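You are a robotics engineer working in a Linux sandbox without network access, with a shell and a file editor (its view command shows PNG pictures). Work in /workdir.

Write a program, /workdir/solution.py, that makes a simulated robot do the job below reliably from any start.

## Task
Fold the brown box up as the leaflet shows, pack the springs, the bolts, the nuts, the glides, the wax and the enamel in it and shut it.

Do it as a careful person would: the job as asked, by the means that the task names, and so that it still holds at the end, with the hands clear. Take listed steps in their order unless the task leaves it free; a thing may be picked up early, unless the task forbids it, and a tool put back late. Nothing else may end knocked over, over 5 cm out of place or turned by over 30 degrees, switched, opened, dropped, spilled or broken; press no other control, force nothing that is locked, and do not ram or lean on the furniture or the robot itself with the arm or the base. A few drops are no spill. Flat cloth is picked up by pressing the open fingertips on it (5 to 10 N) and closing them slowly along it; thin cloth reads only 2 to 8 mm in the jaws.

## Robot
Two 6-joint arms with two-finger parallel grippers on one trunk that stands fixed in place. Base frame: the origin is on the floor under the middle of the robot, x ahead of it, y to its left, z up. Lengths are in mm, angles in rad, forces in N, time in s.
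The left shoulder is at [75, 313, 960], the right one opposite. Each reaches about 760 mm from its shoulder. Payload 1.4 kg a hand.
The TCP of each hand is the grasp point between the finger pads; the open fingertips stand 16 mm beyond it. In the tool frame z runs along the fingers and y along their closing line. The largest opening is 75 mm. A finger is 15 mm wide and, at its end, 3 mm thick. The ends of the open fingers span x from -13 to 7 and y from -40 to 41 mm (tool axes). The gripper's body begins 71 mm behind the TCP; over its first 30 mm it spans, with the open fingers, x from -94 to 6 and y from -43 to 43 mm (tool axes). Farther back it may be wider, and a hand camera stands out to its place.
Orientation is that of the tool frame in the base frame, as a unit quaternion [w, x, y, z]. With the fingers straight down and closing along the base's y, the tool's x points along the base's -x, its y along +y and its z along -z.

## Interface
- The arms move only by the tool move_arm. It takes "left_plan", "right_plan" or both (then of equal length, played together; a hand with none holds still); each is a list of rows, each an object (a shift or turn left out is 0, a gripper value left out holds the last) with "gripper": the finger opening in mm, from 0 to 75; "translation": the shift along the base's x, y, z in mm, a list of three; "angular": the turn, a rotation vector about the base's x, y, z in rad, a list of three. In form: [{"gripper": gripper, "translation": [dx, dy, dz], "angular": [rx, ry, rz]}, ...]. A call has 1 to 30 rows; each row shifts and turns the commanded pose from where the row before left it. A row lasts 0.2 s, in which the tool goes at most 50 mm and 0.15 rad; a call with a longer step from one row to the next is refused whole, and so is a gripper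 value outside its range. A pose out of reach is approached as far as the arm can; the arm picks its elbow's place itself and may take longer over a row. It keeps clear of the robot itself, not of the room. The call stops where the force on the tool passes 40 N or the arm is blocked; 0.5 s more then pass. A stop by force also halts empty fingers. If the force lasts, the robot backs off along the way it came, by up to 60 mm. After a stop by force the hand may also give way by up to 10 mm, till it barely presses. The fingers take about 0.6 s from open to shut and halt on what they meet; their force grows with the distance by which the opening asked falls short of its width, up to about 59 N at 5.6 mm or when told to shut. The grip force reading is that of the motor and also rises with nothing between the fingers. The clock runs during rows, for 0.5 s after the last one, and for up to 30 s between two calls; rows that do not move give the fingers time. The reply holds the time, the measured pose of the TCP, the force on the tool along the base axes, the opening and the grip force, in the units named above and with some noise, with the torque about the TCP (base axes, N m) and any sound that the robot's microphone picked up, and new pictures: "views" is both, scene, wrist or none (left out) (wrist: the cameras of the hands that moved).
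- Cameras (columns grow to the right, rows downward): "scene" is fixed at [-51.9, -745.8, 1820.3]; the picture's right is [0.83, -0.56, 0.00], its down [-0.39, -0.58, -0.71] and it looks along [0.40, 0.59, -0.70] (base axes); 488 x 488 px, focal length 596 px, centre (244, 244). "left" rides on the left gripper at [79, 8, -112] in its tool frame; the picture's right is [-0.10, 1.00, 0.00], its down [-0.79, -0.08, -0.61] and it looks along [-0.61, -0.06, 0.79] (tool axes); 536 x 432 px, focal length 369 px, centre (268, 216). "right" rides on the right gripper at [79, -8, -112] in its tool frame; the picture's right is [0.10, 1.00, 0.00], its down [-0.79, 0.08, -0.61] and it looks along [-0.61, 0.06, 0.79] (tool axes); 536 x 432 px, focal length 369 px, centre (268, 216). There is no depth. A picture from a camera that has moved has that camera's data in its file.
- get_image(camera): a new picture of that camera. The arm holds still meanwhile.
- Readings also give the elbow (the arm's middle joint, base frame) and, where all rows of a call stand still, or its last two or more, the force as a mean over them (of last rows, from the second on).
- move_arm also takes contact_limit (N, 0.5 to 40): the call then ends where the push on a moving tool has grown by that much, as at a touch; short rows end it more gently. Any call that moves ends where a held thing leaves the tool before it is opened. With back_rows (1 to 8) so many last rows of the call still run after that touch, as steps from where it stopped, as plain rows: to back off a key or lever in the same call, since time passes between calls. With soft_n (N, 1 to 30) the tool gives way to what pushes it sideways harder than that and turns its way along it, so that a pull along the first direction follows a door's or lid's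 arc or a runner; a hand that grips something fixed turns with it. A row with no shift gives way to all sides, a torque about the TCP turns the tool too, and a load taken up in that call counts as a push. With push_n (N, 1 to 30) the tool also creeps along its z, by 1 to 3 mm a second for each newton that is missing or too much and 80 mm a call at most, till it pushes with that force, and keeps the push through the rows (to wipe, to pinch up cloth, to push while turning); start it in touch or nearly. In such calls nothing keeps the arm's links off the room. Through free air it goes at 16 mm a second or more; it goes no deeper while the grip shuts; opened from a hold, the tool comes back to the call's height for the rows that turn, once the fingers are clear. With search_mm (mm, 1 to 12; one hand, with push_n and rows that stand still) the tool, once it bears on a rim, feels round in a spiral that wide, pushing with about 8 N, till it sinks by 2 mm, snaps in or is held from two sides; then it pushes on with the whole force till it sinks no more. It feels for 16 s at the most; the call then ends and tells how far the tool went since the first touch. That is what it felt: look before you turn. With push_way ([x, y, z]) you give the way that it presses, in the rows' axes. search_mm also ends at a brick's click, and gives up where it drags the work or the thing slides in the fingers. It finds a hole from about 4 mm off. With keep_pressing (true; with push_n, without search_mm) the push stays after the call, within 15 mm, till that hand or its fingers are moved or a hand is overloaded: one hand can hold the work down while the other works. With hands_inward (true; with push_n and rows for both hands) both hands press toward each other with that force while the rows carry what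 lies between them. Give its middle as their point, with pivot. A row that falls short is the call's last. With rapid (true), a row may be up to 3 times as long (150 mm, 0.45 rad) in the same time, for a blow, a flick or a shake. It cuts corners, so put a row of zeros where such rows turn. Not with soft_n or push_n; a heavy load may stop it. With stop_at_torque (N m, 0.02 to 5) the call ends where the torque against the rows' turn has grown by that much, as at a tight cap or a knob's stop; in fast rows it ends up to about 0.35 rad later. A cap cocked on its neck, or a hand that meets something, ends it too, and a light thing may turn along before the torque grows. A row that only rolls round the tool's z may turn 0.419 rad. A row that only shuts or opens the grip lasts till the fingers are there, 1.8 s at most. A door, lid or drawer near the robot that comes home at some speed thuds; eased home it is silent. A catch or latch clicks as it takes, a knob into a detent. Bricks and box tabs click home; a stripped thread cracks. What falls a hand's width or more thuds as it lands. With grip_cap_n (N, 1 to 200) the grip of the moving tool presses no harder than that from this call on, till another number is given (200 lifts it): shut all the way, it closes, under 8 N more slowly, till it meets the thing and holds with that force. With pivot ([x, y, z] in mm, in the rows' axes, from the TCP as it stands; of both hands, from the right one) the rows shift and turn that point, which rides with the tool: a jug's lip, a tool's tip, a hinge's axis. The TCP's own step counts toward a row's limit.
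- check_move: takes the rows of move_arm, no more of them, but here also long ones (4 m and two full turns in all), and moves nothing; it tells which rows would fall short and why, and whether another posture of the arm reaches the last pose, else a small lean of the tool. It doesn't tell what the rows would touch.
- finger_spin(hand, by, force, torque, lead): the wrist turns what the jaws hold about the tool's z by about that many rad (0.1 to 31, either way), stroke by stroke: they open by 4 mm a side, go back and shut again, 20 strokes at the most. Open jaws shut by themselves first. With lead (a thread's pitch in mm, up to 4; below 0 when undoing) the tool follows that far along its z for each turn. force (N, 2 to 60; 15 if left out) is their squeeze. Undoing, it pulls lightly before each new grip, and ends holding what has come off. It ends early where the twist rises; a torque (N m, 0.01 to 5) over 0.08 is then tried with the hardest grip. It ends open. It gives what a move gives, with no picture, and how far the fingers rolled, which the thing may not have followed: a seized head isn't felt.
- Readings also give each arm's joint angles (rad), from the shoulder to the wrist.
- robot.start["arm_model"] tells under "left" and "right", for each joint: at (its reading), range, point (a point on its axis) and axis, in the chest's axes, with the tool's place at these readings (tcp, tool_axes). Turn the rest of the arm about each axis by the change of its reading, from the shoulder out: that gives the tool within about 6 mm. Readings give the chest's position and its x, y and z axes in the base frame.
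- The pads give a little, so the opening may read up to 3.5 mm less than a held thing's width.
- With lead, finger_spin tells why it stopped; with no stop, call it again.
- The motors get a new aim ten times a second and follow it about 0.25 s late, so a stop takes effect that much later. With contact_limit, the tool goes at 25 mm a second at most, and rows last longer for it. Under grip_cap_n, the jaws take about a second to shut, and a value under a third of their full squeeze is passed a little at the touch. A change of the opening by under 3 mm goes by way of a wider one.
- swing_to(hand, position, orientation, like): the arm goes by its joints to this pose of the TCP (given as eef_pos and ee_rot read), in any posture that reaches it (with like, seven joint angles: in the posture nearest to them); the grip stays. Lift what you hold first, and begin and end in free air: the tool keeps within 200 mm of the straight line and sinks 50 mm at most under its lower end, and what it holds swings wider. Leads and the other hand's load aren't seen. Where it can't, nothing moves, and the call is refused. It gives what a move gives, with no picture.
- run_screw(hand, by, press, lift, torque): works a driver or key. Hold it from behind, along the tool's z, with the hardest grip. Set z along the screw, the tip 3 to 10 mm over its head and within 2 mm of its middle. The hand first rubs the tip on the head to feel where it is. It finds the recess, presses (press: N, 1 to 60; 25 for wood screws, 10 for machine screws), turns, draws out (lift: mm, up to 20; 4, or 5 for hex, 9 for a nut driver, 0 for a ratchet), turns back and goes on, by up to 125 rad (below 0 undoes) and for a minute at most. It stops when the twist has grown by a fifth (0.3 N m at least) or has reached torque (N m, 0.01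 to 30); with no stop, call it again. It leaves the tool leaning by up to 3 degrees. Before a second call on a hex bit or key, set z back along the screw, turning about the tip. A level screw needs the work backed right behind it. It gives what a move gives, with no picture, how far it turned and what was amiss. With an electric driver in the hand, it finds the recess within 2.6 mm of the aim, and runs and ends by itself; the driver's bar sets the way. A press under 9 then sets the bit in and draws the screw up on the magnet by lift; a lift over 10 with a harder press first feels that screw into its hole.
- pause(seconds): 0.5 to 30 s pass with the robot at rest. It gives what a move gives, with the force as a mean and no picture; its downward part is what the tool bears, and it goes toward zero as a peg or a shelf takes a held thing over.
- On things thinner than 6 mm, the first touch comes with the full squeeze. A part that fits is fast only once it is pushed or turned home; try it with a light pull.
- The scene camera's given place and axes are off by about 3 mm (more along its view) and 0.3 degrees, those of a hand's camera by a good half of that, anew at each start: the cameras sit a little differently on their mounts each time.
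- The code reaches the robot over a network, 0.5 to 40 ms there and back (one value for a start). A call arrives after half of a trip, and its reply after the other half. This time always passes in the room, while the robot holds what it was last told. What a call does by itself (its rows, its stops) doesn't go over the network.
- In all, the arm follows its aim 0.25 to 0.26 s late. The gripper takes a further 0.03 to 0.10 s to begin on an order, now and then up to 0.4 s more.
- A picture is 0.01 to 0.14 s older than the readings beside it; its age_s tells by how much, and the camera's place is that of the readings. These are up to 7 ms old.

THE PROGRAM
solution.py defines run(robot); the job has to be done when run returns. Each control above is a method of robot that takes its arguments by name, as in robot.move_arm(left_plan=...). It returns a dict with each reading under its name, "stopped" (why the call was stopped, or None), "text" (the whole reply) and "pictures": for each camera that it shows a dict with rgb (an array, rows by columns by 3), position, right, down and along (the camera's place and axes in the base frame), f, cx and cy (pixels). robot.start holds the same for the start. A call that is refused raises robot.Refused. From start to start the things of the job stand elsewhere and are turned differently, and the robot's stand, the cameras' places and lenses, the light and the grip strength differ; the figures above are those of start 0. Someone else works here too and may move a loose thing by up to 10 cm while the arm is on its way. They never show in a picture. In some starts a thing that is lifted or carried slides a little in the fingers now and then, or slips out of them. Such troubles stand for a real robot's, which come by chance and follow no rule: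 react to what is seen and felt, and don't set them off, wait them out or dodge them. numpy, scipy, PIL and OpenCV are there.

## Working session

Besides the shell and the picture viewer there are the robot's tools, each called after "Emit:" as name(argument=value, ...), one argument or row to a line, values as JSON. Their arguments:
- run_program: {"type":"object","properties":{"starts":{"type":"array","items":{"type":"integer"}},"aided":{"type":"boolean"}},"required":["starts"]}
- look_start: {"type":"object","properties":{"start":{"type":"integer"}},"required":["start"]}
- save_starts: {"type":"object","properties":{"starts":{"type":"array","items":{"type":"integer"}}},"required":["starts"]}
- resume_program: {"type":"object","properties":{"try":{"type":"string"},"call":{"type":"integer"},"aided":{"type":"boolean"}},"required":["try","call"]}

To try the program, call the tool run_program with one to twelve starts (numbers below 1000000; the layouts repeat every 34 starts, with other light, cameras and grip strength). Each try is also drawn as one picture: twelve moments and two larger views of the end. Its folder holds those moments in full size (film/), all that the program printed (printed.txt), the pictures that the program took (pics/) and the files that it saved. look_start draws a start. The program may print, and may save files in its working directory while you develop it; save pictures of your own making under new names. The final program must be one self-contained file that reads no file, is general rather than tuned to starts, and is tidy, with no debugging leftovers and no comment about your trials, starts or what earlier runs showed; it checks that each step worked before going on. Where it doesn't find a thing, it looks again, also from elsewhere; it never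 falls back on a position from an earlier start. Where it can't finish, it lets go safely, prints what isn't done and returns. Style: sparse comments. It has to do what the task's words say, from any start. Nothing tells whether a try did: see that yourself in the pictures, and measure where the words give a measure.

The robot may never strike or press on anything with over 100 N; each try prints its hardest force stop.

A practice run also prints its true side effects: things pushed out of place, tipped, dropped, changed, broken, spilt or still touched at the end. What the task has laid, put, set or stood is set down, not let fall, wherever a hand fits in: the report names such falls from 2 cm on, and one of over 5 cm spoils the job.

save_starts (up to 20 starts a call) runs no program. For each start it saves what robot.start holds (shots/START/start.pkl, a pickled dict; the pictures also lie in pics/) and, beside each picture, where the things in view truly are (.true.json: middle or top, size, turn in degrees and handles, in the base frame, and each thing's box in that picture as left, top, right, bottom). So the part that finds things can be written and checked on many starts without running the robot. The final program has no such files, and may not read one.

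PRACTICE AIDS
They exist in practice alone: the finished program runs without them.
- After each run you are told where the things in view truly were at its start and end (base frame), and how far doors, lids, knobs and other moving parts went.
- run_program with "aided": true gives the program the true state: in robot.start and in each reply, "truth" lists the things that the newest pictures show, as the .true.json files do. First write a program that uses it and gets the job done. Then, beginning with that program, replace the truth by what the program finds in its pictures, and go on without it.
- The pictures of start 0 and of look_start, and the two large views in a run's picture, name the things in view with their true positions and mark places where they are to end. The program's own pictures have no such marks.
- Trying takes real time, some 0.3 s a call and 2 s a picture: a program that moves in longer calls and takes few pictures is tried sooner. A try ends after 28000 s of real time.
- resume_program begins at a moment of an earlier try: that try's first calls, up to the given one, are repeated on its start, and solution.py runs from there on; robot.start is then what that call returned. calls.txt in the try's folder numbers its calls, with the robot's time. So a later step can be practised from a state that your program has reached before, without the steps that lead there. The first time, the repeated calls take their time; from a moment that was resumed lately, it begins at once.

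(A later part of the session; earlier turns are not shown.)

```bash
cd /workdir/dev; cat see.py items.py lib.py
```

```text
CUT, FOLD, BOARD = range(3)
BOARD_TOP = 751.
BOARD_OUTLINE = np.array(both_halves([(170, -511.6), (170, 347.3)]))
NAMES = list(PARTS)
PARENT = np.array([NAMES.index(PARTS[n][0] or n) for n in NAMES])
MOVES = np.linalg.matrix_power(np.eye(len(NAMES)) + np.eye(len(NAMES))[PARENT], 4) > 0


def edge_samples(step=8):
    """Points along the blank's cut edges and creases and the board's rim: place, tangent, outward normal, panel, kind."""
    rows = []

    def on_crease(a, b, name):
        _, hinge, u, _ = PARTS[name]
        return name != 'base' and abs((np.array([a, b]) - hinge[:2]) @ u[:2]).max() < .1

    for k, (name, outline) in enumerate([(n, PARTS[n][3]) for n in NAMES] + [(None, BOARD_OUTLINE)]):
        for a, b in zip(outline, np.roll(outline, -1, 0)):
            if name and any(on_crease(a, b, n) for n in NAMES if PARTS[n][0] == name):
                continue
            kind = BOARD if not name else FOLD if on_crease(a, b, name) else CUT
            t, n = unit(b - a), int(np.linalg.norm(b - a) / step)
            rows += [(*a + (b - a) * (j + .5) / n, 1.5 * bool(name), *t, 0, t[1], -t[0], 0, k * bool(name), kind) for j in range(n)]
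    rows = np.array(rows)
    return rows[:, :3], rows[:, 3:6], rows[:, 6:9], rows[:, 9].astype(int), rows[:, 10].astype(int)


EDGE_P, EDGE_T, EDGE_N, EDGE_PANEL, EDGE_KIND = edge_samples()


def dot(a, b):
    return (a * b).sum(-1)


class View:
    """A picture with its camera's place c and axes R in the base frame, known to within `doubt` (mm, degrees)."""

    def __init__(self, picture, c, R, doubt, arms=()):
        self.rgb, self.c, self.R, self.doubt = picture['rgb'], c, R, doubt
        self.f, self.centre = picture['f'], vec(picture['cx'], picture['cy']) - .5
        light = np.log(self.rgb.astype(np.float32) + 8)
        red, yellow = [c - np.percentile(c[::4, ::4], 15) for c in (light[..., 0] - light[..., 1], light[..., 1] - light[..., 2])]
        self.tint = cv2.blur(np.dstack([red, yellow]), (3, 3))
        self.arms = np.zeros(red.shape, np.uint8)
        for balls in arms:
            uv, depth = self.project(balls[:, :3])
            for (u, v), z, r in zip(uv, depth, balls[:, 3]):
                if z > 2 * r:
                    cv2.circle(self.arms, (int(u), int(v)), int(self.f * r / z * .9), 1, -1)
        dark = (self.rgb.max(2) < 105) & (np.linalg.norm(self.tint, axis=2) < .3)
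        hidden = cv2.dilate(cv2.morphologyEx(dark.astype(np.uint8), cv2.MORPH_OPEN, np.ones((5, 5))), np.ones((7, 7))) | self.arms
        self.planes = np.dstack([light.mean(2), red, yellow + red / 2, hidden]).astype(np.float32)

    def project(self, P):
        d = (P - self.c) @ self.R
        return self.centre + self.f * d[..., :2] / np.maximum(d[..., 2:], 1), d[..., 2]

    def slope(self, P):
        """Pixels per mm: how the pictures of points follow them."""
        d = (P - self.c) @ self.R
        z = np.maximum(d[:, 2], 1)[:, None, None]
        return self.f / z * (self.R.T[:2] - d[:, :2, None] * self.R[:, 2] / z)

    def on_level(self, uv, z):
        rays = np.c_[(uv - self.centre) / self.f, np.ones(len(uv))] @ self.R.T
        return self.c + rays * (z - self.c[2]) / np.minimum(rays[:, 2:], -.05)

    def inside(self, uv, margin=3):
        return ((uv > margin) & (uv < vec(*self.rgb.shape[1::-1]) - 1 - margin)).all(-1)

    def sample(self, uv):
        uv = uv.astype(np.float32)
        return cv2.remap(self.planes, uv[..., 0], uv[..., 1], cv2.INTER_LINEAR, borderMode=cv2.BORDER_CONSTANT, borderValue=(4, 0, 0, 1))


def covered(placed, P, eye):
    """Whether a panel stands between each point and the eye."""
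    hit = np.zeros(len(P), bool)
    length = np.linalg.norm(eye - P, axis=1)
    for name, (Q, t) in placed.items():
        a, b = (P - t) @ Q, (eye - t) @ Q
        k = (1.5 - a[:, 2]) / (b[2] - a[:, 2] + 1e-9)
        m = np.flatnonzero((k * length > 4) & (k < 1))
        hit[m] |= within(PARTS[name][3], a[m] + k[m, None] * (b - a[m]))
    return hit


class Edges:
    """The model's visible edges in one view, and how edge-like the picture is up to `half` pixels to either side."""

    def __init__(self, view, o, F, angles, chosen, half):
        placed = frames(angles)
        Qs, ts = [np.array([placed[n][i] for n in NAMES]) for i in (0, 1)]
        k = np.flatnonzero(chosen)
        panel, kind = EDGE_PANEL[k], EDGE_KIND[k]
        P, T, N = [np.einsum('nij,nj->ni', Qs[panel], a[k]) for a in (EDGE_P, EDGE_T, EDGE_N)]
        P += ts[panel]
        eye = F.T @ (view.c - o)
        up, under = Qs[panel, :, 2], Qs[PARENT[panel], :, 2]
        face = np.sign(dot(eye - P, up))
        cut_face = (kind == CUT) & (dot(eye - P, N) > 0)
        bend = dot(up, under)
        inner = (face > 0) & (dot(eye - P, under) > 0)
        corner = (up + under) * np.where(inner, 1.5 / (1.001 + bend), -1.5 / np.sqrt(2.001 + 2 * bend))[:, None]
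        P += corner * (kind == FOLD)[:, None] + up * (1.5 * face * ((kind == CUT) & ~cut_face))[:, None]
        uv, depth = view.project(P @ F.T + o)
        m = np.flatnonzero(view.inside(uv) & (depth > 60))
        m = m[~covered(placed, P[m], eye)]
        slope = view.slope(P[m] @ F.T + o) @ F
        along = np.einsum('nij,nj->ni', slope, T[m])
        stride = np.linalg.norm(along, axis=1)
        along /= stride[:, None]
        across = along[:, ::-1] * (1, -1)
        across *= np.sign(np.einsum('ni,nij,nj->n', across, slope, N[m]) + 1e-9)[:, None]
        self.view, self.index, self.P, self.uv, self.across, self.half = view, k[m], P[m], uv[m], across, half
        self.pull = np.einsum('ni,nij->nj', across, slope)
        self.weight = np.minimum(stride * .8, 1)
        self.joints = [(Qs[j] @ PARTS[n][1] + ts[j], Qs[j] @ np.cross(PARTS[n][2], UP)) for j, n in enumerate(NAMES)]
        self.eye = eye
        self.score = np.zeros((len(m), 2 * half + 1))
        self.clear = np.zeros(len(m), bool)
        if len(m):
            width = abs(dot(self.pull, up[m])) * 3 * cut_face[m]
            self.measure(along, kind[m], width, (kind[m] == FOLD) & (bend[m] > .93), abs(dot(self.pull, N[m])))

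    def measure(self, along, kind, width, flat, scale):
        pad = 10
        offsets = np.arange(-self.half - pad, self.half + pad + 1)
        line = self.uv[:, None] + offsets[:, None] * self.across[:, None]
        light, red, yellow, hidden = np.mean([self.view.sample(line + a * along[:, None]) for a in (-4, -2, 0, 2, 4)], 0).transpose(2, 0, 1)
        step = np.hypot(smooth(light, 1.1, 1, order=1) / .025, np.minimum(smooth(red, 1.3, 1, order=1), 0) / .012)
        step[kind == BOARD] = -smooth(yellow[kind == BOARD], 1.2, 1, order=1) / .04
        sizes = vec(1.2, 1.8, 2.7, 4)
        size = sizes[abs(np.log((scale[:, None] + .01) * 1.8 / sizes)).argmin(1)]
        for s in set(size[flat]):
            m = flat & (size == s)
            step[m] = smooth(light[m] - light[m].mean(1, keepdims=True), s, 1, order=2) * s * s / .015
        step = np.maximum(step, 0)
        hidden = smooth(hidden, 1.5, 1) > .02
        step = (step / (1 + step) * ~hidden).astype(np.float32)
        rows, cols = np.mgrid[:len(step), pad:len(offsets) - pad].astype(np.float32)
        apart = np.where(width > .7, np.clip(width, 2.2, 14), 0)[:, None].astype(np.float32) / 2
        self.score = (cv2.remap(step, cols - apart, rows, cv2.INTER_LINEAR) + cv2.remap(step, cols + apart, rows, cv2.INTER_LINEAR)) / 2
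        self.clear = ~hidden[:, pad + self.half]

    def box_rates(self):
        """Pixels by which each edge moves per mm or degree: the box's shift and turn, then each crease."""
        rates = np.array([dot(self.pull, np.cross(axis, self.P - hinge)) for hinge, axis in self.joints]).T * MOVES[EDGE_PANEL[self.index]]
        rates[:, 0] = np.cross(self.P, self.pull)[:, 2]
        return np.c_[self.pull[:, :2], np.radians(rates)]

    def camera_rates(self):
        return -np.c_[self.pull, np.radians(np.cross(self.P - self.eye, self.pull))]

    def peaks(self, window):
        """For each point the offset of the best edge within its window, and its weight."""
        offsets = np.arange(-self.half, self.half + 1)
        k = (self.score * np.exp(-.5 * (offsets / np.reshape(window, (-1, 1))) ** 2))[:, 1:-1].argmax(1) + 1
        for _ in range(2):
            a, b, c = [self.score[np.arange(len(k)), k + j] for j in (-1, 0, 1)]
            k = np.clip(k + (c > b) - (a > b) * 1, 1, 2 * self.half - 1)
        a, b, c = [self.score[np.arange(len(k)), k + j] for j in (-1, 0, 1)]
        return offsets[k] + np.clip(.5 * (a - c) / np.minimum(a - 2 * b + c, -1e-6), -1, 1), self.weight * self.clear * np.clip(3 * b - .75, 0, 1)

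    def support(self, shifts=None):
        """How well the picture bears the edges out, also for several sets of pixel shifts."""
        if shifts is None:
            return (self.weight * self.clear) @ (self.score.max(1) - .45)
        k = np.clip(np.rint(shifts).astype(int) + self.half, 0, 2 * self.half)
        return self.score[np.arange(len(self.score)), k] @ self.weight


def robust_step(rates, misses, weights, noise, prior, home):
    """A Gauss-Newton step that discounts outliers and is drawn toward `home`; also the covariance."""
    x = np.zeros(len(prior))
    for _ in range(5):
        w = weights / (noise ** 2 + (misses - rates @ x) ** 2)
        cover = np.linalg.inv(rates.T @ (rates * w[:, None]) + np.diag(prior ** -2.))
        x = cover @ (rates.T @ (w * misses) + home / prior ** 2)
    return x, cover


def fit_camera(view, o, F, angles, sweep=0):
    """Moves a view's camera till the box and the board fit its picture. Gives the covariance and the number of edge points."""
    everything = EDGE_KIND >= 0
    if sweep:
        best, upright = (-1e9,), view.R
        for roll in np.arange(-sweep, sweep + .1, 1.5):
            view.R = upright @ rz(np.radians(roll))
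            e = Edges(view, o, F, angles, everything, int(view.f * np.radians(sweep) * 2))
            e.score = smooth(e.score, 1.5, 1)
            e.score -= e.score.mean(1, keepdims=True)
            pans = grid(*[np.arange(-sweep, sweep + .1, .3)] * 2, (0,)) @ view.R.T
            support = e.support(pans @ F @ e.camera_rates()[:, 3:].T)
            best = max(best, (support.max(), turn(np.radians(pans[support.argmax()])) @ view.R), key=lambda b: b[0])
        view.R = best[1]
    moved = np.zeros(6)
    for half in (12, 9, 6, 4, 3, 3):
        e = Edges(view, o, F, angles, everything, half)
        misses, weights = e.peaks(half * .7)
        x, cover = robust_step(e.camera_rates(), misses, weights, half / 4 + .3, np.repeat((15, 5), 3), -moved)
        moved += x
        view.c, view.R = view.c + F @ x[:3], turn(F @ np.radians(x[3:])) @ view.R
    return cover, weights[abs(misses) < 1.5].sum()


class Sighting:
    """The box's place and crease angles, fitted to some views from what they last were.

    loose names the creases that may have turned far, each with its range."""

    def __init__(self, views, o, F, angles, loose={}, stray=7):
        self.views, self.o, self.F, self.angle = views, o, F, dict(angles)
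        self.support = {}
        card = EDGE_KIND != BOARD
        waiting = [NAMES.index(name) for name in loose]
        self.slide(card & ~MOVES[EDGE_PANEL][:, waiting].any(1), stray)
        for name, (low, high) in loose.items():
            k = waiting.pop(0)
            own = card & MOVES[EDGE_PANEL, k] & ~MOVES[EDGE_PANEL][:, waiting].any(1) & ((EDGE_PANEL != k) | (EDGE_KIND == CUT))
            trials = np.arange(low, high + 1, 2.)
            support = vec(*[sum(e.support() for e in self.edges(own, 1, **{name: deg})) for deg in trials])
            k = (support - (abs(trials - angles[name]) / 40)).argmax()
            self.angle[name], self.support[name] = trials[k], support[k]
        self.refine(card, vec(3, 3, .7, *[4 if name in loose else 3 if self.angle[name] > 5 else 1.5 for name in NAMES[1:]]))

    def edges(self, chosen, half, **changes):
        return [Edges(v, self.o, self.F, {**self.angle, **changes}, chosen, half) for v in self.views]

    def move(self, x):
        self.o, self.F = self.o + self.F @ (*x[:2], 0), self.F @ rz(np.radians(x[2]))

    def slide(self, chosen, stray):
        steps = np.linspace(-stray, stray, 21)
        trials = grid(steps, steps, steps[::4] / 8)
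        support = -((trials / (stray, stray, stray / 8)) ** 2).sum(1) * 4
        for e in self.edges(chosen, int(3.5 * stray)):
            e.score = smooth(e.score, stray / 8, 1)
            support += e.support(trials @ e.box_rates()[:, :3].T)
        self.move(trials[support.argmax()])

    def refine(self, chosen, doubt):
        prior = np.concatenate([doubt] + [np.repeat(v.doubt, 3) for v in self.views])
        moved, cover = np.zeros(len(prior)), np.diag((prior / 2.5) ** 2)
        for _ in range(4):
            rates, misses, weights, noise = [], [], [], []
            for i, e in enumerate(self.edges(chosen, 12)):
                J = np.zeros((len(e.P), len(prior)))
                J[:, :len(doubt)] = e.box_rates()
                J[:, len(doubt) + 6 * i:][:, :6] = e.camera_rates()
                miss, weight = e.peaks(np.sqrt(6 + 3 * dot(J @ cover, J)))
                rates, misses, weights, noise = rates + [J], misses + [miss], weights + [weight], noise + [np.sqrt(.6 + dot(e.pull, e.pull))]
            rates, misses, weights, noise = [np.concatenate(a) for a in (rates, misses, weights, noise)]
            x, cover = robust_step(rates, misses, weights, noise, prior, -moved)
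            moved[:len(doubt)] += x[:len(doubt)]
            self.move(x)
            for name, deg in zip(NAMES[1:], x[3:]):
                self.angle[name] += deg
        self.doubt = dict(zip(['x', 'y'] + NAMES, np.sqrt(np.diag(cover))))
        self.points = weights[abs(misses - rates @ x) < noise].sum()


def find_board(view):
    """The blank's origin and axes, from where a picture shows the packing board."""
    best = (-1,)
    low, high = BOARD_OUTLINE.min(0), BOARD_OUTLINE.max(0)
    size = np.rint((high - low) / 5).astype(int)[::-1]
    for yaw in np.arange(-12, 12.1, 1.5):
        F = rz(np.radians(yaw))
        P = grid(np.arange(-900, 900, 5.), np.arange(0, 1000, 5.), (BOARD_TOP,))[:, [1, 0, 2]].reshape(200, 360, 3) @ F.T
        _, _, yellow, hidden = view.sample(view.project(P)[0]).transpose(2, 0, 1)
        seen = 1 - hidden
        inner, outer, wide = [[cv2.boxFilter(a, -1, tuple(size + k), normalize=False, borderType=cv2.BORDER_CONSTANT) for a in (yellow.clip(-.1, .6) * seen, seen)] for k in (-12, 0, 12)]
        score = (outer[0] - inner[0]) / (outer[1] - inner[1] + 300) - (wide[0] - outer[0] + 60) / (wide[1] - outer[1] + 300)
        best = max(best, (score.max(), P.reshape(-1, 3)[score.argmax()] - F @ (*(low + high) / 2, 0), F), key=lambda b: b[0])
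    return best


ITEMS = {'springs': (100, 49, 16), 'bolts': (60, 36, 20), 'nuts': (42, 32, 19), 'glides': (56, 36, 20), 'wax': (40, 40, 19), 'enamel': (34, 34, 19)}
# bearing, least strength and spread of each colour in the plane of log(R/G) and log(G/B)
HUES = {'bolts': (228, .18, .5), 'nuts': (84, .5, .17), 'glides': (138, .17, .55), 'wax': (6, .28, .35), 'enamel': (306, .15, .55)}
COMPASS = np.array([level(a)[:2] for a in range(0, 360, 15)])


def is_round(name):
    return ITEMS[name][0] == ITEMS[name][1]


def item_skin(name):
    half = vec(*ITEMS[name]) / 2
    if is_round(name):
        return np.array([(*xy * k, z) for xy in COMPASS for k, z in ((1, 1), (1, -1), (.5, -1))]) * half
    return grid(np.linspace(-1, 1, 9), np.linspace(-1, 1, 5), (-1, 1)) * half


ITEM_SKIN = {name: item_skin(name) for name in ITEMS}


class Item:
    """An item with its middle c and axes R."""

    def __init__(self, name, c, R):
        self.name, self.c, self.R, self.half = name, c, R, vec(*ITEMS[name]) / 2

    def skin(self):
        return ITEM_SKIN[self.name] @ self.R.T + self.c

    def into(self, o, F):
        return Item(self.name, F.T @ (self.c - o), F.T @ self.R)

    def out_of(self, o, F):
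        return Item(self.name, F @ self.c + o, F @ self.R)

    def tilt(self):
        return np.degrees(np.arccos(min(1, abs(self.R[2, 2]))))

    def gaps(self, points):
        P = abs((points - self.c) @ self.R)
        if is_round(self.name):
            P[:, 0], P[:, 1] = np.hypot(P[:, 0], P[:, 1]), 0
        P -= self.half
        return np.linalg.norm(np.maximum(P, 0), axis=1) + np.minimum(P.max(1), 0)


def ground(P, board, slope=3):
    """The height of the table or the board under points of the base frame."""
    o, F = board
    xy = ((P - o) @ F)[:, :2]
    outside = np.maximum(BOARD_OUTLINE.min(0) - xy, xy - BOARD_OUTLINE.max(0)).max(1)
    return BOARD_TOP - np.clip(outside * slope, 0, 11)


def item_mask(view, name):
    if name in HUES:
        bearing, least, spread = HUES[name]
        along, across = [view.tint @ level(bearing + k)[:2].astype(np.float32) for k in (0, 90)]
        mask = (along > least) & (abs(across) < along * spread)
    else:
        size = 2 * int(26 * view.f / (view.c[2] - BOARD_TOP)) + 1
        light = view.planes[..., 0].copy()
        mask = (cv2.morphologyEx(light, cv2.MORPH_BLACKHAT, np.ones((size, size))) > .45) & (view.tint.sum(2) < .25) & (light < np.percentile(light[::4, ::4], 75) - .5)
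    mask = cv2.morphologyEx(mask.astype(np.uint8), cv2.MORPH_CLOSE, np.ones((3, 3)))
    return cv2.morphologyEx(mask, cv2.MORPH_OPEN, np.ones((3, 3)))


def outlines(view, name, board):
    """Where a picture shows the item's colour in about its size: (place, picture outline, share of the expected area)."""
    length, width, height = ITEMS[name]
    blobs = []
    for contour in cv2.findContours(item_mask(view, name), cv2.RETR_EXTERNAL, cv2.CHAIN_APPROX_NONE)[0]:
        uv = contour[:, 0]
        P = view.on_level(uv, BOARD_TOP + 8)
        x, y, _ = (P.mean(0) - board[0]) @ board[1]
        if 10 < np.ptp(P, axis=0).max() < length * 1.5 + 25 and -260 < x < 330 and -760 < y < 560 and not view.arms[uv[:, 1], uv[:, 0]].mean() > .4:
            blobs.append((P.mean(0), uv))
    found = []
    for place, _ in blobs:
        uv = np.concatenate([b for p, b in blobs if np.linalg.norm(p - place) < length * .9])
        hull = cv2.convexHull(view.on_level(uv, BOARD_TOP + 8)[:, :2].astype(np.float32))
        moments = cv2.moments(hull)
        place = vec(moments['m10'], moments['m01'], (BOARD_TOP + 8) * moments['m00']) / max(moments['m00'], 1)
        slant = np.linalg.norm((view.c - place)[:2]) / (view.c - place)[2]
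        share = moments['m00'] / (length * width * (.79 if is_round(name) else 1) + slant * height * (length + width) / 2)
        if .5 < share < 1.5 and (name in HUES or labelled(view, place, uv)):
            found.append((place, uv, share))
    return found


def labelled(view, place, uv):
    """Whether the middle of a dark outline is light, as the springs' label is."""
    middle = view.sample(view.project(place + grid((-12, 0, 12), (-12, 0, 12), (6,)))[0][None])[0]
    return np.median(middle[:, 0]) > np.median(view.planes[uv[:, 1], uv[:, 0], 0]) + .5 and np.median(middle[:, 2]) < .35


def fit_item(name, sightings, board):
    """The pose whose silhouettes match (view, outline) pairs best, and the mismatch in mm."""
    bounds = []
    for view, uv in sightings:
        reach = uv @ COMPASS.T
        rim = uv[reach.argmax(0)]
        hidden = view.sample((rim + COMPASS)[None])[0, :, 3] > .5
        scale = np.linalg.norm(view.c - view.on_level(rim, BOARD_TOP).mean(0)) / view.f
        bounds.append((view, reach.max(0) + .3, (view.inside(rim) & ~(hidden & (name in HUES))) / (.8 + .8 / scale), scale))
    view, uv = sightings[-1]
    (x, y), (a, b), yaw = cv2.minAreaRect(view.on_level(uv, BOARD_TOP + 8)[:, :2].astype(np.float32))
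    heading = rz(np.radians(yaw + 90 * (a < b)))

    def misses(p, R0):
        R = turn(p[3:] / 40) @ R0
        skin = ITEM_SKIN[name] @ R.T + p[:3] + (x, y, BOARD_TOP + 8)
        out = [((v.project(skin)[0] @ COMPASS.T).max(0) - seen) * weight for v, seen, weight, _ in bounds]
        return np.r_[np.concatenate(out), (skin[:, 2] - ground(skin, board) - 1).min() / 1.5, p[3:] / (8, 8, 60)]
    starts = [(0, heading), (0, heading @ rz(np.pi / 2))] if not is_round(name) else [(0, heading)]
    starts += [(4, heading @ rx(np.pi / 2))] + [(2, heading @ rz(np.radians(k)) @ rx(.45)) for k in (0, 90, 180, 270) if is_round(name) or k % 180 == 0]
    fits = [(least_squares(misses, np.zeros(6), args=(R0,), loss='soft_l1', max_nfev=15, diff_step=None, x_scale=3), price, R0) for price, R0 in starts]
    fit, _, R0 = min(fits, key=lambda f: f[0].cost + f[1])
    used = sum((weight > 0).sum() for _, _, weight, _ in bounds)
    return Item(name, fit.x[:3] + (x, y, BOARD_TOP + 8), turn(fit.x[3:] / 40) @ R0), fit.cost / max(used - 6, .1)
from tools import *
import time
for f in ('kin','cals','rig3','box','see','items'): exec(compile(open(f'/workdir/dev/{f}.py').read(),f+'.py','exec'))
TN={'near': 'right side', 'far': 'left side', 'front': 'front wall', 'top': 'wall top', 'inner': 'inner wall', 'back': 'back wall', 'lid': 'lid', 'flap': 'lid flap',
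         'near wing': 'right lid wing', 'far wing': 'left lid wing', **{f'{a} {e} ear': f'{b} {e} ear' for a, b in (('near', 'right'), ('far', 'left')) for e in ('front', 'back')}}
def campose(p): return vec(*p['position']),np.array([p['right'],p['down'],p['along']]).T
def handcam(s,o,x):
    q=np.delete(o[s+'_joint angles'],2);c0,C0=campose(o['pictures'][s])
    p0,R0=fk(s,q);p,R=true_pose(s,q,x)
    return p+R@(R0.T@(c0-p0)+x[12:15]),R@turn(np.radians(x[15:]))@R0.T@C0
def looks(run):
    T={};ang={n:0. for n in PARTS}
    for n,name,kw,o in load(run):
        if name=='mark':
            yield n,kw['label'],None,None,None,None;continue
        for t in o.get('truth',[]) or []: T[t['name'].replace('brown box ','')]=t
        if o.get('pictures'):
            for k,v in TN.items():
                if v in T: ang[k]=T[v]['now']
            b=T['brown box']
            yield n,None,o,vec(*b['centre'][:2],751),rz(np.radians(b['yaw']+180)),dict(ang)
def draw(e,z=2):
    im=cv2.resize(e.view.rgb,None,fx=z,fy=z,interpolation=cv2.INTER_CUBIC)
    d,w=e.peaks(3)
    for (u,v),ww,c,k in zip((e.uv+.5)*z-.5,w/e.weight,e.clear,EDGE_KIND[e.index]):
        if c: cv2.circle(im,(int(round(u)),int(round(v))),1,[(0,255,0),(0,120,255),(255,0,255)][k] if ww>.3 else (255,0,0),-1)
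    return im
import json
def shot(k):
    T={}
    for f in glob.glob(f'/workdir/shots/{k}/pics/*.true.json'):
        for t in json.load(open(f))['things']: T[t['name']]=t
    b=T['brown box']
    return pickle.load(open(f'/workdir/shots/{k}/start.pkl','rb')),T,vec(*b['centre'][:2],751),rz(np.radians(b['yaw']+180))
def arms(o): return [arm_balls(s,np.delete(o[s+'_joint angles'],2),o[s+'_grip_width']) for s in SIGN]
FLAT={n:0. for n in PARTS}
```

```bash
cd /workdir/dev; cat t4.py fit0.py mock.py d2.py t14.py t17.py t18.py tools.py v.py p.sh build.sh mkstate.py exp_cal.py; ls ../runs; ls ../shots; nproc; free -g
```

```text
from tools import *
from fit0 import *
from scipy.optimize import least_squares
MASS=None
def torque(side,q):
    pts,ax,p,R=chain(side,q)
    cs=np.array([(pts[1]+pts[2])/2,(pts[2]+pts[3])/2,(pts[3]+pts[4])/2,pts[4]+R[:,2]*20,pts[4]+R@vec(5,0,70)]);m=vec(1.2,1,.45,.4,.7)*9.81e-3
    t=np.zeros(6)
    for j in range(1,6):
        d=m[j-1:]@(cs[j-1:]-pts[j]);t[j]=-d[1]*ax[j][0]+d[0]*ax[j][1]
    return t
def true_pose(side,q,x,fl):
    t=torque(side,q)
    p,R=fk(side,q+np.radians(x[:6]+fl[:6]*t+fl[6:]*np.tanh(t/.05)))
    B=turn(np.radians(x[9:12]));o=vec(60,300*SIGN[side],920)
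    return B@(p-o)+o+x[6:9],B@R
sets=[(f,s,[d for d in pickle.load(open(f'cal_{f}.pkl','rb')) if d['cam']==s]) for f in ('004_start1','004_start11') for s in SIGN]
pri=vec(.5,.7,.7,3,3,3,10,10,10,.2,1,.2,2,2,2,.2,.2,.2)
def res(X):
    out=[]
    for k,(f,side,D) in enumerate(sets):
        x=X[12+18*k:30+18*k]
        for d in D:
            p0,R0=fk(side,d['q']);p,R=true_pose(side,d['q'],x,X[:12])
            c=p+R@(R0.T@(d['c0']-p0)+x[12:15]);Rc=R@turn(np.radians(x[15:]))@R0.T@d['R0']
            e=np.r_[c-d['c'],log(Rc@d['R'].T)/.003]
            if 'W' not in d: d['W']=np.linalg.inv(np.linalg.cholesky(np.linalg.inv(d['H']+1e-4*np.eye(6))*2+np.diag([.3]*3+[.1]*3)))
            out.append(d['W']@e)
        out.append(x/pri)
    return np.concatenate(out+[X[:12]])
s=least_squares(res,np.zeros(12+72),loss='soft_l1',max_nfev=15)
np.set_printoptions(precision=2)
print(s.cost,s.x[:12])
C={}
for k,(f,side,D) in enumerate(sets): C.setdefault(int(f.split('start')[1]),{})[side]=s.x[12+18*k:30+18*k].round(3).tolist();print(f,side,s.x[12+18*k:30+18*k])
open('cals.py','w').write('\nCALS = %r\n'%C)
from kin import *
BOARD_Z, CARD_Z = 751.0, 754.0
HALF = [(0,206.3),(38,206.3),None,(75,206.3),(96.8,206.3),(97.8,156),None,(104,153.1),(142.3,153.1),(152.8,132),(152.8,95),None,(154.7,92),(154.7,-92),None,(152.8,-95),(152.8,-132),(142.3,-153.1),(104,-153.1),None,
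        (100,-157.8),(108,-163),(122.8,-176.5),(142.4,-204),(142.3,-310),(97,-325.8),None,(92,-333),(81,-378),(0,-378)]
CREASES = [((101.6,-90),(101.6,90)),((97,-160),(97,-320)),((0,96.3),(97,96.3)),((0,-96.6),(97,-96.6)),((0,-149.7),(95,-149.7)),((0,-332.3),(88,-332.3)),((106,93.3),(150,93.3)),((106,-93.3),(150,-93.3)),((0,153.5),(95,153.5))]
def model(step=8):
    S=[]
    def add(a,b,z,kind,i):
        a,b=vec(*a),vec(*b);L=np.linalg.norm(b-a);n=max(1,int(L/step));t=(b-a)/L
        for u in (np.arange(n)+.5)/n:
            p=a+(b-a)*u
            for m in (1,-1): S.append((m*p[0],p[1],z,m*t[0],t[1],0,-m*t[1],t[0],0,kind,i))
    i=0
    for a,b in zip(HALF[:-1],HALF[1:]):
        if a and b: add(a,b,CARD_Z,0,i);i+=1
    for a,b in CREASES: add(a,b,CARD_Z,1,i);i+=1
    bd=[(0,347.3),(170,347.3),(170,-511.6),(0,-511.6)]
    for a,b in zip(bd[:-1],bd[1:]): add(a,b,BOARD_Z,2,i);i+=1
    S=np.array(S);return S[:,:3],S[:,3:6],S[:,6:9],S[:,9].astype(int),S[:,10].astype(int)
def campose(p): return vec(*p['position']),np.array([p['right'],p['down'],p['along']]).T
def project(p,c,R,P):
    d=(P-c)@R;z=np.maximum(d[...,2],1e-3)
    return np.stack([p['cx']-.5+p['f']*d[...,0]/z,p['cy']-.5+p['f']*d[...,1]/z],-1),d[...,2]
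def planes(rgb):
    f=np.log(rgb.astype(np.float32)+8)
    lum=f.mean(2);yel=f[...,0]*.5+f[...,1]*.5-f[...,2]
    dark=cv2.morphologyEx((rgb.max(2)<85).astype(np.uint8),cv2.MORPH_OPEN,np.ones((7,7)))
    dark=cv2.dilate(dark,np.ones((9,9)))
    return np.dstack([lum,yel,dark.astype(np.float32)])
from scipy.ndimage import gaussian_filter1d as g1
def responses(p,img,c,R,P,T,N,K,half):
    uv,z=project(p,c,R,P)
    t=project(p,c,R,P+T)[0]-uv;t/=np.linalg.norm(t,axis=1)[:,None]+1e-9
    n=np.c_[-t[:,1],t[:,0]];sc=((project(p,c,R,P+N)[0]-uv)*n).sum(1);n*=np.sign(sc)[:,None];sc=abs(sc)
    h,w=img.shape[:2]
    ok=np.flatnonzero((z>40)&(uv[:,0]>2)&(uv[:,0]<w-3)&(uv[:,1]>2)&(uv[:,1]<h-3)&(sc>.3))
    uv,t,n,sc,K=uv[ok],t[ok],n[ok],sc[ok],K[ok]
    pad=10;o=np.arange(-half-pad,half+pad+1)
    pr=0
    for a in (-4,-2,0,2,4):
        g=(uv[:,None]+o[None,:,None]*n[:,None]+a*t[:,None]).astype(np.float32)
        pr=pr+cv2.remap(img,g[...,0],g[...,1],cv2.INTER_LINEAR,borderMode=cv2.BORDER_CONSTANT,borderValue=(4,0,1))/5
    bad=g1(pr[...,2],1.5,1)>.02
    r=np.zeros(pr.shape[:2])
    r[K==0]=g1(pr[K==0,:,0],1.1,1,order=1)/.03
    r[K==2]=-g1(pr[K==2,:,1],1.2,1,order=1)/.06
    for s in (1.2,1.8,2.7,4):
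        m=(K==1)&(np.argmin(abs(np.log(sc[:,None]*1.8/vec(1.2,1.8,2.7,4))),1)==[1.2,1.8,2.7,4].index(s))
        if m.any(): r[m]=g1(pr[m,:,0]-pr[m,:,0].mean(1,keepdims=True),s,1,order=2)*s*s/.025
    r[bad]=0
    return ok,uv,n,r[:,pad:-pad],sc
def fit(p,c,R,M,wide=45):
    P,T,N,K,I=M;img=planes(p['rgb'])
    c0,R0=c.copy(),R.copy()
    if wide:
        best=[]
        for roll in np.radians([-4.5,-3,-1.5,0,1.5,3,4.5]):
            R1=R@rz(roll)
            ok,uv,n,r,sc=responses(p,img,c,R1,P,T,N,K,int(wide*1.9))
            r=g1(np.clip(r,0,1),2,1);r-=r.mean(1,keepdims=True)
            x=(uv-[p['cx'],p['cy']])/p['f']
            Ja=n[:,0]*x[:,0]*x[:,1]+n[:,1]*(1+x[:,1]**2);Jb=-n[:,0]*(1+x[:,0]**2)-n[:,1]*x[:,0]*x[:,1]
            g=np.arange(-wide,wide+1,2.);A,B=[a.ravel() for a in np.meshgrid(g,g)]
            idx=np.clip(np.rint(A[:,None]*Ja+B[:,None]*Jb).astype(int)+r.shape[1]//2,0,r.shape[1]-1)
            s=r[np.arange(len(r))[None],idx].sum(1);k=s.argmax()
            best.append((s[k],R1@turn([A[k]/p['f'],B[k]/p['f'],0])))
        R=max(best,key=lambda b:b[0])[1]
    for half in (12,9,7,5,4,3,3,3):
        ok,uv,n,r,sc=responses(p,img,c,R,P,T,N,K,half)
        o=np.arange(-half,half+1);k=(np.minimum(r,2+.01*r)*np.exp(-.5*(o/half)**2)).argmax(1);a=np.arange(len(r))
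        good=(k>0)&(k<2*half)&(r[a,k]>.3);k=np.clip(k,1,2*half-1)
        den=r[a,k-1]-2*r[a,k]+r[a,k+1]
        e=o[k]+np.clip(.5*(r[a,k-1]-r[a,k+1])/np.minimum(den,-1e-6),-1,1)
        J=np.zeros((len(r),6))
        for j in range(6):
            d=np.zeros(6);d[j]=1
            J[:,j]=((project(p,c+d[:3],turn(d[3:]*.003)@R,P[ok])[0]-uv)*n).sum(1)
        w0=good*np.clip(r[a,k],0,1);x=np.zeros(6)
        pri=vec(*[1/15**2]*3,*[1/30**2]*3);x0=np.r_[c0-c,log(R0@R.T)/.003]
        for it in range(5):
            w=w0/(1+((e-J@x)/(half/4))**2)
            H=J.T@(J*w[:,None]);x=np.linalg.solve(H+np.diag(pri),J.T@(w*e)+pri*x0)
        c=c+x[:3];R=turn(x[3:]*.003)@R
    e=e-J@x
    return dict(c=c,R=R,H=H,ok=ok,e=e,w=w,sc=sc,uv=uv,n=n,inl=int((good&(abs(e)<1.2)).sum()),vis=int((abs(r).max(1)>0).sum()))
import sys,time,pickle
exec(open('/workdir/solution.py').read())
np.set_printoptions(precision=1,suppress=True,linewidth=200)
class Mock:
    class Refused(Exception): pass
    def __init__(self,start):
        self.start={k:v for k,v in start.items()};self.n=0;self.t=0;self.truth={}
        self.pose={s:(vec(*start[s+'_eef_pos']),quat(start[s+'_ee_rot'])) for s in SIGN};self.grip={s:start[s+'_grip_width'] for s in SIGN}
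        self.trail=[]
    def reply(self):
        self.n+=1;o={'stopped':None,'time':self.t,'pictures':{},'text':''}
        for s in SIGN:
            p,R=self.pose[s];q,m=ik(s,p,R)
            if m<0: print('   MOCK out of reach',s,p,round(m,2))
            o.update({s+'_eef_pos':p.tolist(),s+'_ee_rot':np.roll(Rot.from_matrix(R).as_quat(),1).tolist(),s+'_joint angles':np.insert(q,2,0).tolist(),s+'_grip_width':self.grip[s],s+'_contact_force':[0,0,0],s+'_finger_force':0})
        return o
    def move_arm(self,left_plan=None,right_plan=None,**kw):
        for s,plan in (('left',left_plan),('right',right_plan)):
            for r in plan or []:
                p,R=self.pose[s];d=vec(*r.get('translation',(0,0,0)));a=vec(*r.get('angular',(0,0,0)))
                assert np.linalg.norm(d)<=50 and np.linalg.norm(a)<=.15 and len(plan)<=30 and 0<=r.get('gripper',0)<=75,(r,len(plan))
                self.pose[s]=p+d,turn(a)@R;self.grip[s]=r.get('gripper',self.grip[s])
                q,m=ik(s,*self.pose[s])
                if m<0: print('   MOCK row out of reach',s,self.pose[s][0],round(m,2))
                self.trail.append((self.n,s,*self.pose[s],self.grip[s]))
        if left_plan and right_plan: assert len(left_plan)==len(right_plan)
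        self.t+=.2*len(left_plan or right_plan)+.5
        return self.reply()
    def pause(self,seconds): self.t+=seconds;return self.reply()
    def swing_to(self,hand,position,orientation,like=None): self.pose[hand]=vec(*position),quat(orientation);return self.reply()
    def mark(self,*a,**k): pass
exec(open('mock.py').read())
from tools import load
L=load('047');last=[o for n,name,kw,o in L if name!='mark'][-1]
r=Mock(last);job=dev_job(r);Job.look=lambda self,s:None
t=time.time();job.lift_lid();print(r.n,r.t,time.time()-t);job.angle.update(back=30,lid=2)
job.shut_lid();job.tuck();print(r.n,r.t,time.time()-t)
from lib import *
mode=sys.argv[1]
LK=list(looks('047'))
n,_,o,O,F,ang=LK[0];ang={k:0. for k in ang}
v=View(o['pictures']['scene'],*campose(o['pictures']['scene']),(.3,.02));t=time.time()
c0,R0=v.c,v.R
print(fit_camera(v,O,F,ang,1.5)[1],v.c-c0,np.degrees(log(v.R@R0.T)),time.time()-t);SC=v.c,v.R
SKIP={66,95,109,125,140,156,164,171,241,243,245,247,255,347,381,414}
S=(O,F,ang);prev=ang
for n,lab,o,O,F,ang in LK[1:]:
    if o is None or n in SKIP: continue
    views=[]
    if 'h' in mode: views+=[View(o['pictures'][s],*handcam(s,o,vec(*CALS[1][s])),(.5,.15)) for s in SIGN if s in o['pictures']]
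    if 's' in mode: views+=[View(o['pictures']['scene'],*SC,(.3,.02),[arm_balls(s,np.delete(o[s+'_joint angles'],2)) for s in SIGN])]
    loose={k:((-4,30) if ang[k]<30 and 'ear' not in k else (-20,120)) for k in NAMES[1:] if abs(ang[k]-prev[k])>7}
    guess=dict(S[2]);guess.update({k:14 if v[1]==30 else 85 if ang[k]>30 else 0 for k,v in loose.items()})
    if n==257: loose={};guess.update(front=90,top=90,inner=90)
    t=time.time();g=Sighting(views,S[0],S[1],guess,loose);S=g.o,g.F,g.angle;prev=ang
    print(n,f'{time.time()-t:.1f}s pts {g.points:.0f} err',(g.o-O)[:2],f'{np.degrees(log(g.F)[2]):.2f} sd {g.doubt["x"]:.1f} {g.doubt["y"]:.1f}',
      {k:f'{g.angle[k]:.1f}/{ang[k]} s{g.support[k]:.0f} d{g.doubt[k]:.1f}' for k in loose},'OFF',{k:f'{g.angle[k]-ang[k]:.0f}' for k in NAMES[1:] if k not in loose and abs(g.angle[k]-ang[k])>3})
from lib import *
ims=[]
for k in range(20):
    S,T,O,F=shot(k);p=S['pictures']['scene'];t=time.time()
    v=View(p,*campose(p),(3,.3),arms(S));fit_camera(v,O,F,FLAT,1.5);out=[];im=v.rgb.copy()
    for name in ITEMS:
        if name not in T: continue
        c=vec(*T[name]['centre']);f=outlines(v,name,(O,F));uv=v.project(c)[0].astype(int)
        hid=v.arms[uv[1],uv[0]] if v.inside(uv) else 2
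        out.append(f"{name[:3]}{'(h)' if hid else ''} "+','.join(sorted({f'{np.linalg.norm((p-c)[:2]):.0f}/{s:.2f}' for p,_,s in f})))
        for _,u,_ in f: cv2.polylines(im,[cv2.convexHull(u)],True,(0,255,255))
    print(k,' | '.join(out),f'{time.time()-t:.1f}');ims.append(im)
sheet(ims,5,.66)
from lib import *
rows={n:[] for n in ITEMS};plot=np.full((700,700,3),255,np.uint8);col={'springs':(0,0,0),'bolts':(0,0,255),'nuts':(200,180,0),'glides':(0,160,0),'wax':(255,0,0),'enamel':(160,0,200)}
for k in range(20):
    S,T,O,F=shot(k);p=S['pictures']['scene']
    v=View(p,*campose(p),(3,.3),arms(S));fit_camera(v,O,F,FLAT,1.5)
    for t in v.tint[::5,::5].reshape(-1,2)[np.random.default_rng(0).integers(0,9000,600)]: cv2.circle(plot,(int(350+t[0]*200),int(350-t[1]*200)),1,(200,200,200))
    for name in ITEMS:
        u,w=v.project(vec(*T[name]['centre']))[0].astype(int).clip(0,480) if name in T else (0,0);r=28 if name=='springs' else 20
        cut=lambda a:cv2.resize(np.pad(a,((40,40),(40,40),(0,0)))[w+40-r:w+40+r,u+40-r:u+40+r],(80,80),interpolation=cv2.INTER_NEAREST)
        rows[name].append(np.vstack([cut(v.rgb),cut(np.dstack([item_mask(v,name).astype(np.uint8)*255]*3))]))
        if not v.arms[w,u] and name!='springs':
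            for t in v.tint[w-4:w+5:2,u-4:u+5:2].reshape(-1,2): cv2.circle(plot,(int(350+t[0]*200),int(350-t[1]*200)),1,col[name])
for r in (.25,.5,1): cv2.circle(plot,(350,350),int(r*200),(0,0,0))
W=np.vstack([np.hstack(r) for r in rows.values()]);W=np.vstack([W,np.pad(plot,((0,0),(0,900),(0,0)))])
cv2.imwrite('/workdir/pics/m.png',W[...,::-1])
import sys,pickle,glob,cv2,numpy as np
sys.path.insert(0,'/workdir/dev')
np.set_printoptions(precision=1,suppress=True,linewidth=200)
def rundir(r):
    r=str(r)
    return sorted(glob.glob(f'/workdir/runs/{r}*'))[-1] if not r.startswith('/') else r
def load(r):
    d=rundir(r) if not glob.glob(f'/workdir/runs/{r}') else f'/workdir/runs/{r}'
    f=open(d+'/log.pkl','rb');out=[]
    while True:
        try: n,name,kw,o=pickle.load(f)
        except EOFError: break
        for p in o.get('pictures',{}).values(): p['rgb']=cv2.imdecode(p.pop('png'),1)
        out.append((n,name,kw,o))
    return out
def sheet(ims,cols=3,scale=1.,out='/workdir/pics/m.png',labels=None):
    ims=[cv2.resize(i,None,fx=scale,fy=scale,interpolation=cv2.INTER_AREA if scale<1 else cv2.INTER_CUBIC) for i in ims]
    h=max(i.shape[0] for i in ims);w=max(i.shape[1] for i in ims)
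    W=np.zeros((h*((len(ims)+cols-1)//cols),w*cols,3),np.uint8)
    for k,i in enumerate(ims):
        if i.ndim==2: i=np.dstack([i]*3)
        i=np.ascontiguousarray(i)
        if labels: cv2.putText(i,str(labels[k]),(3,14),0,.5,(255,255,0),1,cv2.LINE_AA)
        W[(k//cols)*h:(k//cols)*h+i.shape[0],(k%cols)*w:(k%cols)*w+i.shape[1]]=i
    cv2.imwrite(out,W[...,::-1])
from tools import *
run,cam,cols,scale=sys.argv[1],sys.argv[2],int(sys.argv[3]),float(sys.argv[4])
L=load(run);want=[int(a) for a in sys.argv[5:]]
S=[(f'{n}{c[0]}',p['rgb']) for n,_,_,o in L[1:] for c,p in o.get('pictures',{}).items() if c[0] in cam and (not want or n in want)]
print([l for l,_ in S]);sheet([i for _,i in S],cols,scale,labels=[l for l,_ in S])
#!/bin/bash
cd /workdir/runs; d=$(ls -d ${1:-0}* | tail -1); cut -c1-${2:-170} $d/printed.txt
#!/bin/bash
cd /workdir/dev; cat "$@" > ../solution.py; python3 -m py_compile ../solution.py
from tools import *
import base64
if len(sys.argv)<3: open('state.py','w').write('\nSTATE = None\n')
else:
    st=[kw['state'] for n,name,kw,o in load(sys.argv[1]) if name=='mark' and kw['label']==sys.argv[2]][-1]
    open('state.py','w').write(f'\nimport pickle, base64\nSTATE = pickle.loads(base64.b64decode({base64.b64encode(pickle.dumps(st))!r}))\n');print('resume',rundir(sys.argv[1]),st['n'])


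def run(robot):
    rig = Rig(robot)
    c = vec(*robot.truth['brown box']['centre'])
    rng = np.random.default_rng(int(c[0] + c[1]))
    park = {'left': (vec(230, 500, 980), DOWN), 'right': (vec(230, -500, 980), DOWN)}
    rig.go(**park, views='both')
    for s in ('left', 'right'):
        n = 0
        while n < 22:
            p = c + vec(rng.uniform(-190, 110), rng.uniform(-350, 300), rng.uniform(70, 200))
            R = turn([rng.uniform(-.8, .8), rng.uniform(-.8, .5), 0]) @ rz(rng.uniform(-1.7, 1.7)) @ DOWN
            cam = p + R @ vec(79, 0, -112)
            d = R @ vec(-.35, 0, .94)
            if d[2] > -.6 or cam[2] < 880: continue
            hit = cam + d * (752 - cam[2]) / d[2] - c
            if abs(hit[0]) > 130 or not -350 < hit[1] < 200 or np.linalg.norm(hit + c - cam) < 230: continue
            if (p + R @ vec(-94, 0, -71))[2] < 840: continue
            if max((p + R @ vec(x, 0, z))[0] for x, z in ((-94, -71), (-50, -240), (79, -112))) > c[0] + 170: continue
            p0, R0 = rig.cmd[s]
            w = log(R @ R0.T)
            if min(ik(s, p0 + (p - p0) * t, turn(w * t) @ R0)[1] for t in np.linspace(.05, 1, 12)) < .1: continue
            if ik(s, p, R)[0][1] < -.1: continue
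            if np.linalg.norm(w) > 1.6: continue
            rig.go(**{s: (p, R, 0)}, rest=2, views='wrist', step=45, rot=.14)
            n += 1
        rig.go(**{s: (rig.cmd[s][0] + [0, 0, 60], rig.cmd[s][1])})
        rig.go(**{s: park[s]})
002_start11
003_start11
004_start1
004_start11
005_start11
006_start1
007_start1
008_start1
009_start1
010_start1
011_start1
012_start1
013_start1
014_start1
015_start1
016_start1
017_start1
018_start1
019_start1
020_start1
021_start1
022_start1
023_start1
024_start1
025_start1
026_start1
027_start1
028_start1
029_start1
030_start1
031_start1
032_start1
033_start1
034_start1
035_start1
036_start1
037_start1
038_start1
039_start1
040_start1
041_start1
042_start1
043_start1
044_start1
045_start1
046_start1
047_start1
048_start1
049_start1
050_start1
051_start1
0
1
10
11
12
13
14
15
16
17
18
19
2
3
4
5
6
7
8
9
2
               total        used        free      shared  buff/cache   available
Mem:               3           0           3           0           0           3
Swap:              0           0           0
```

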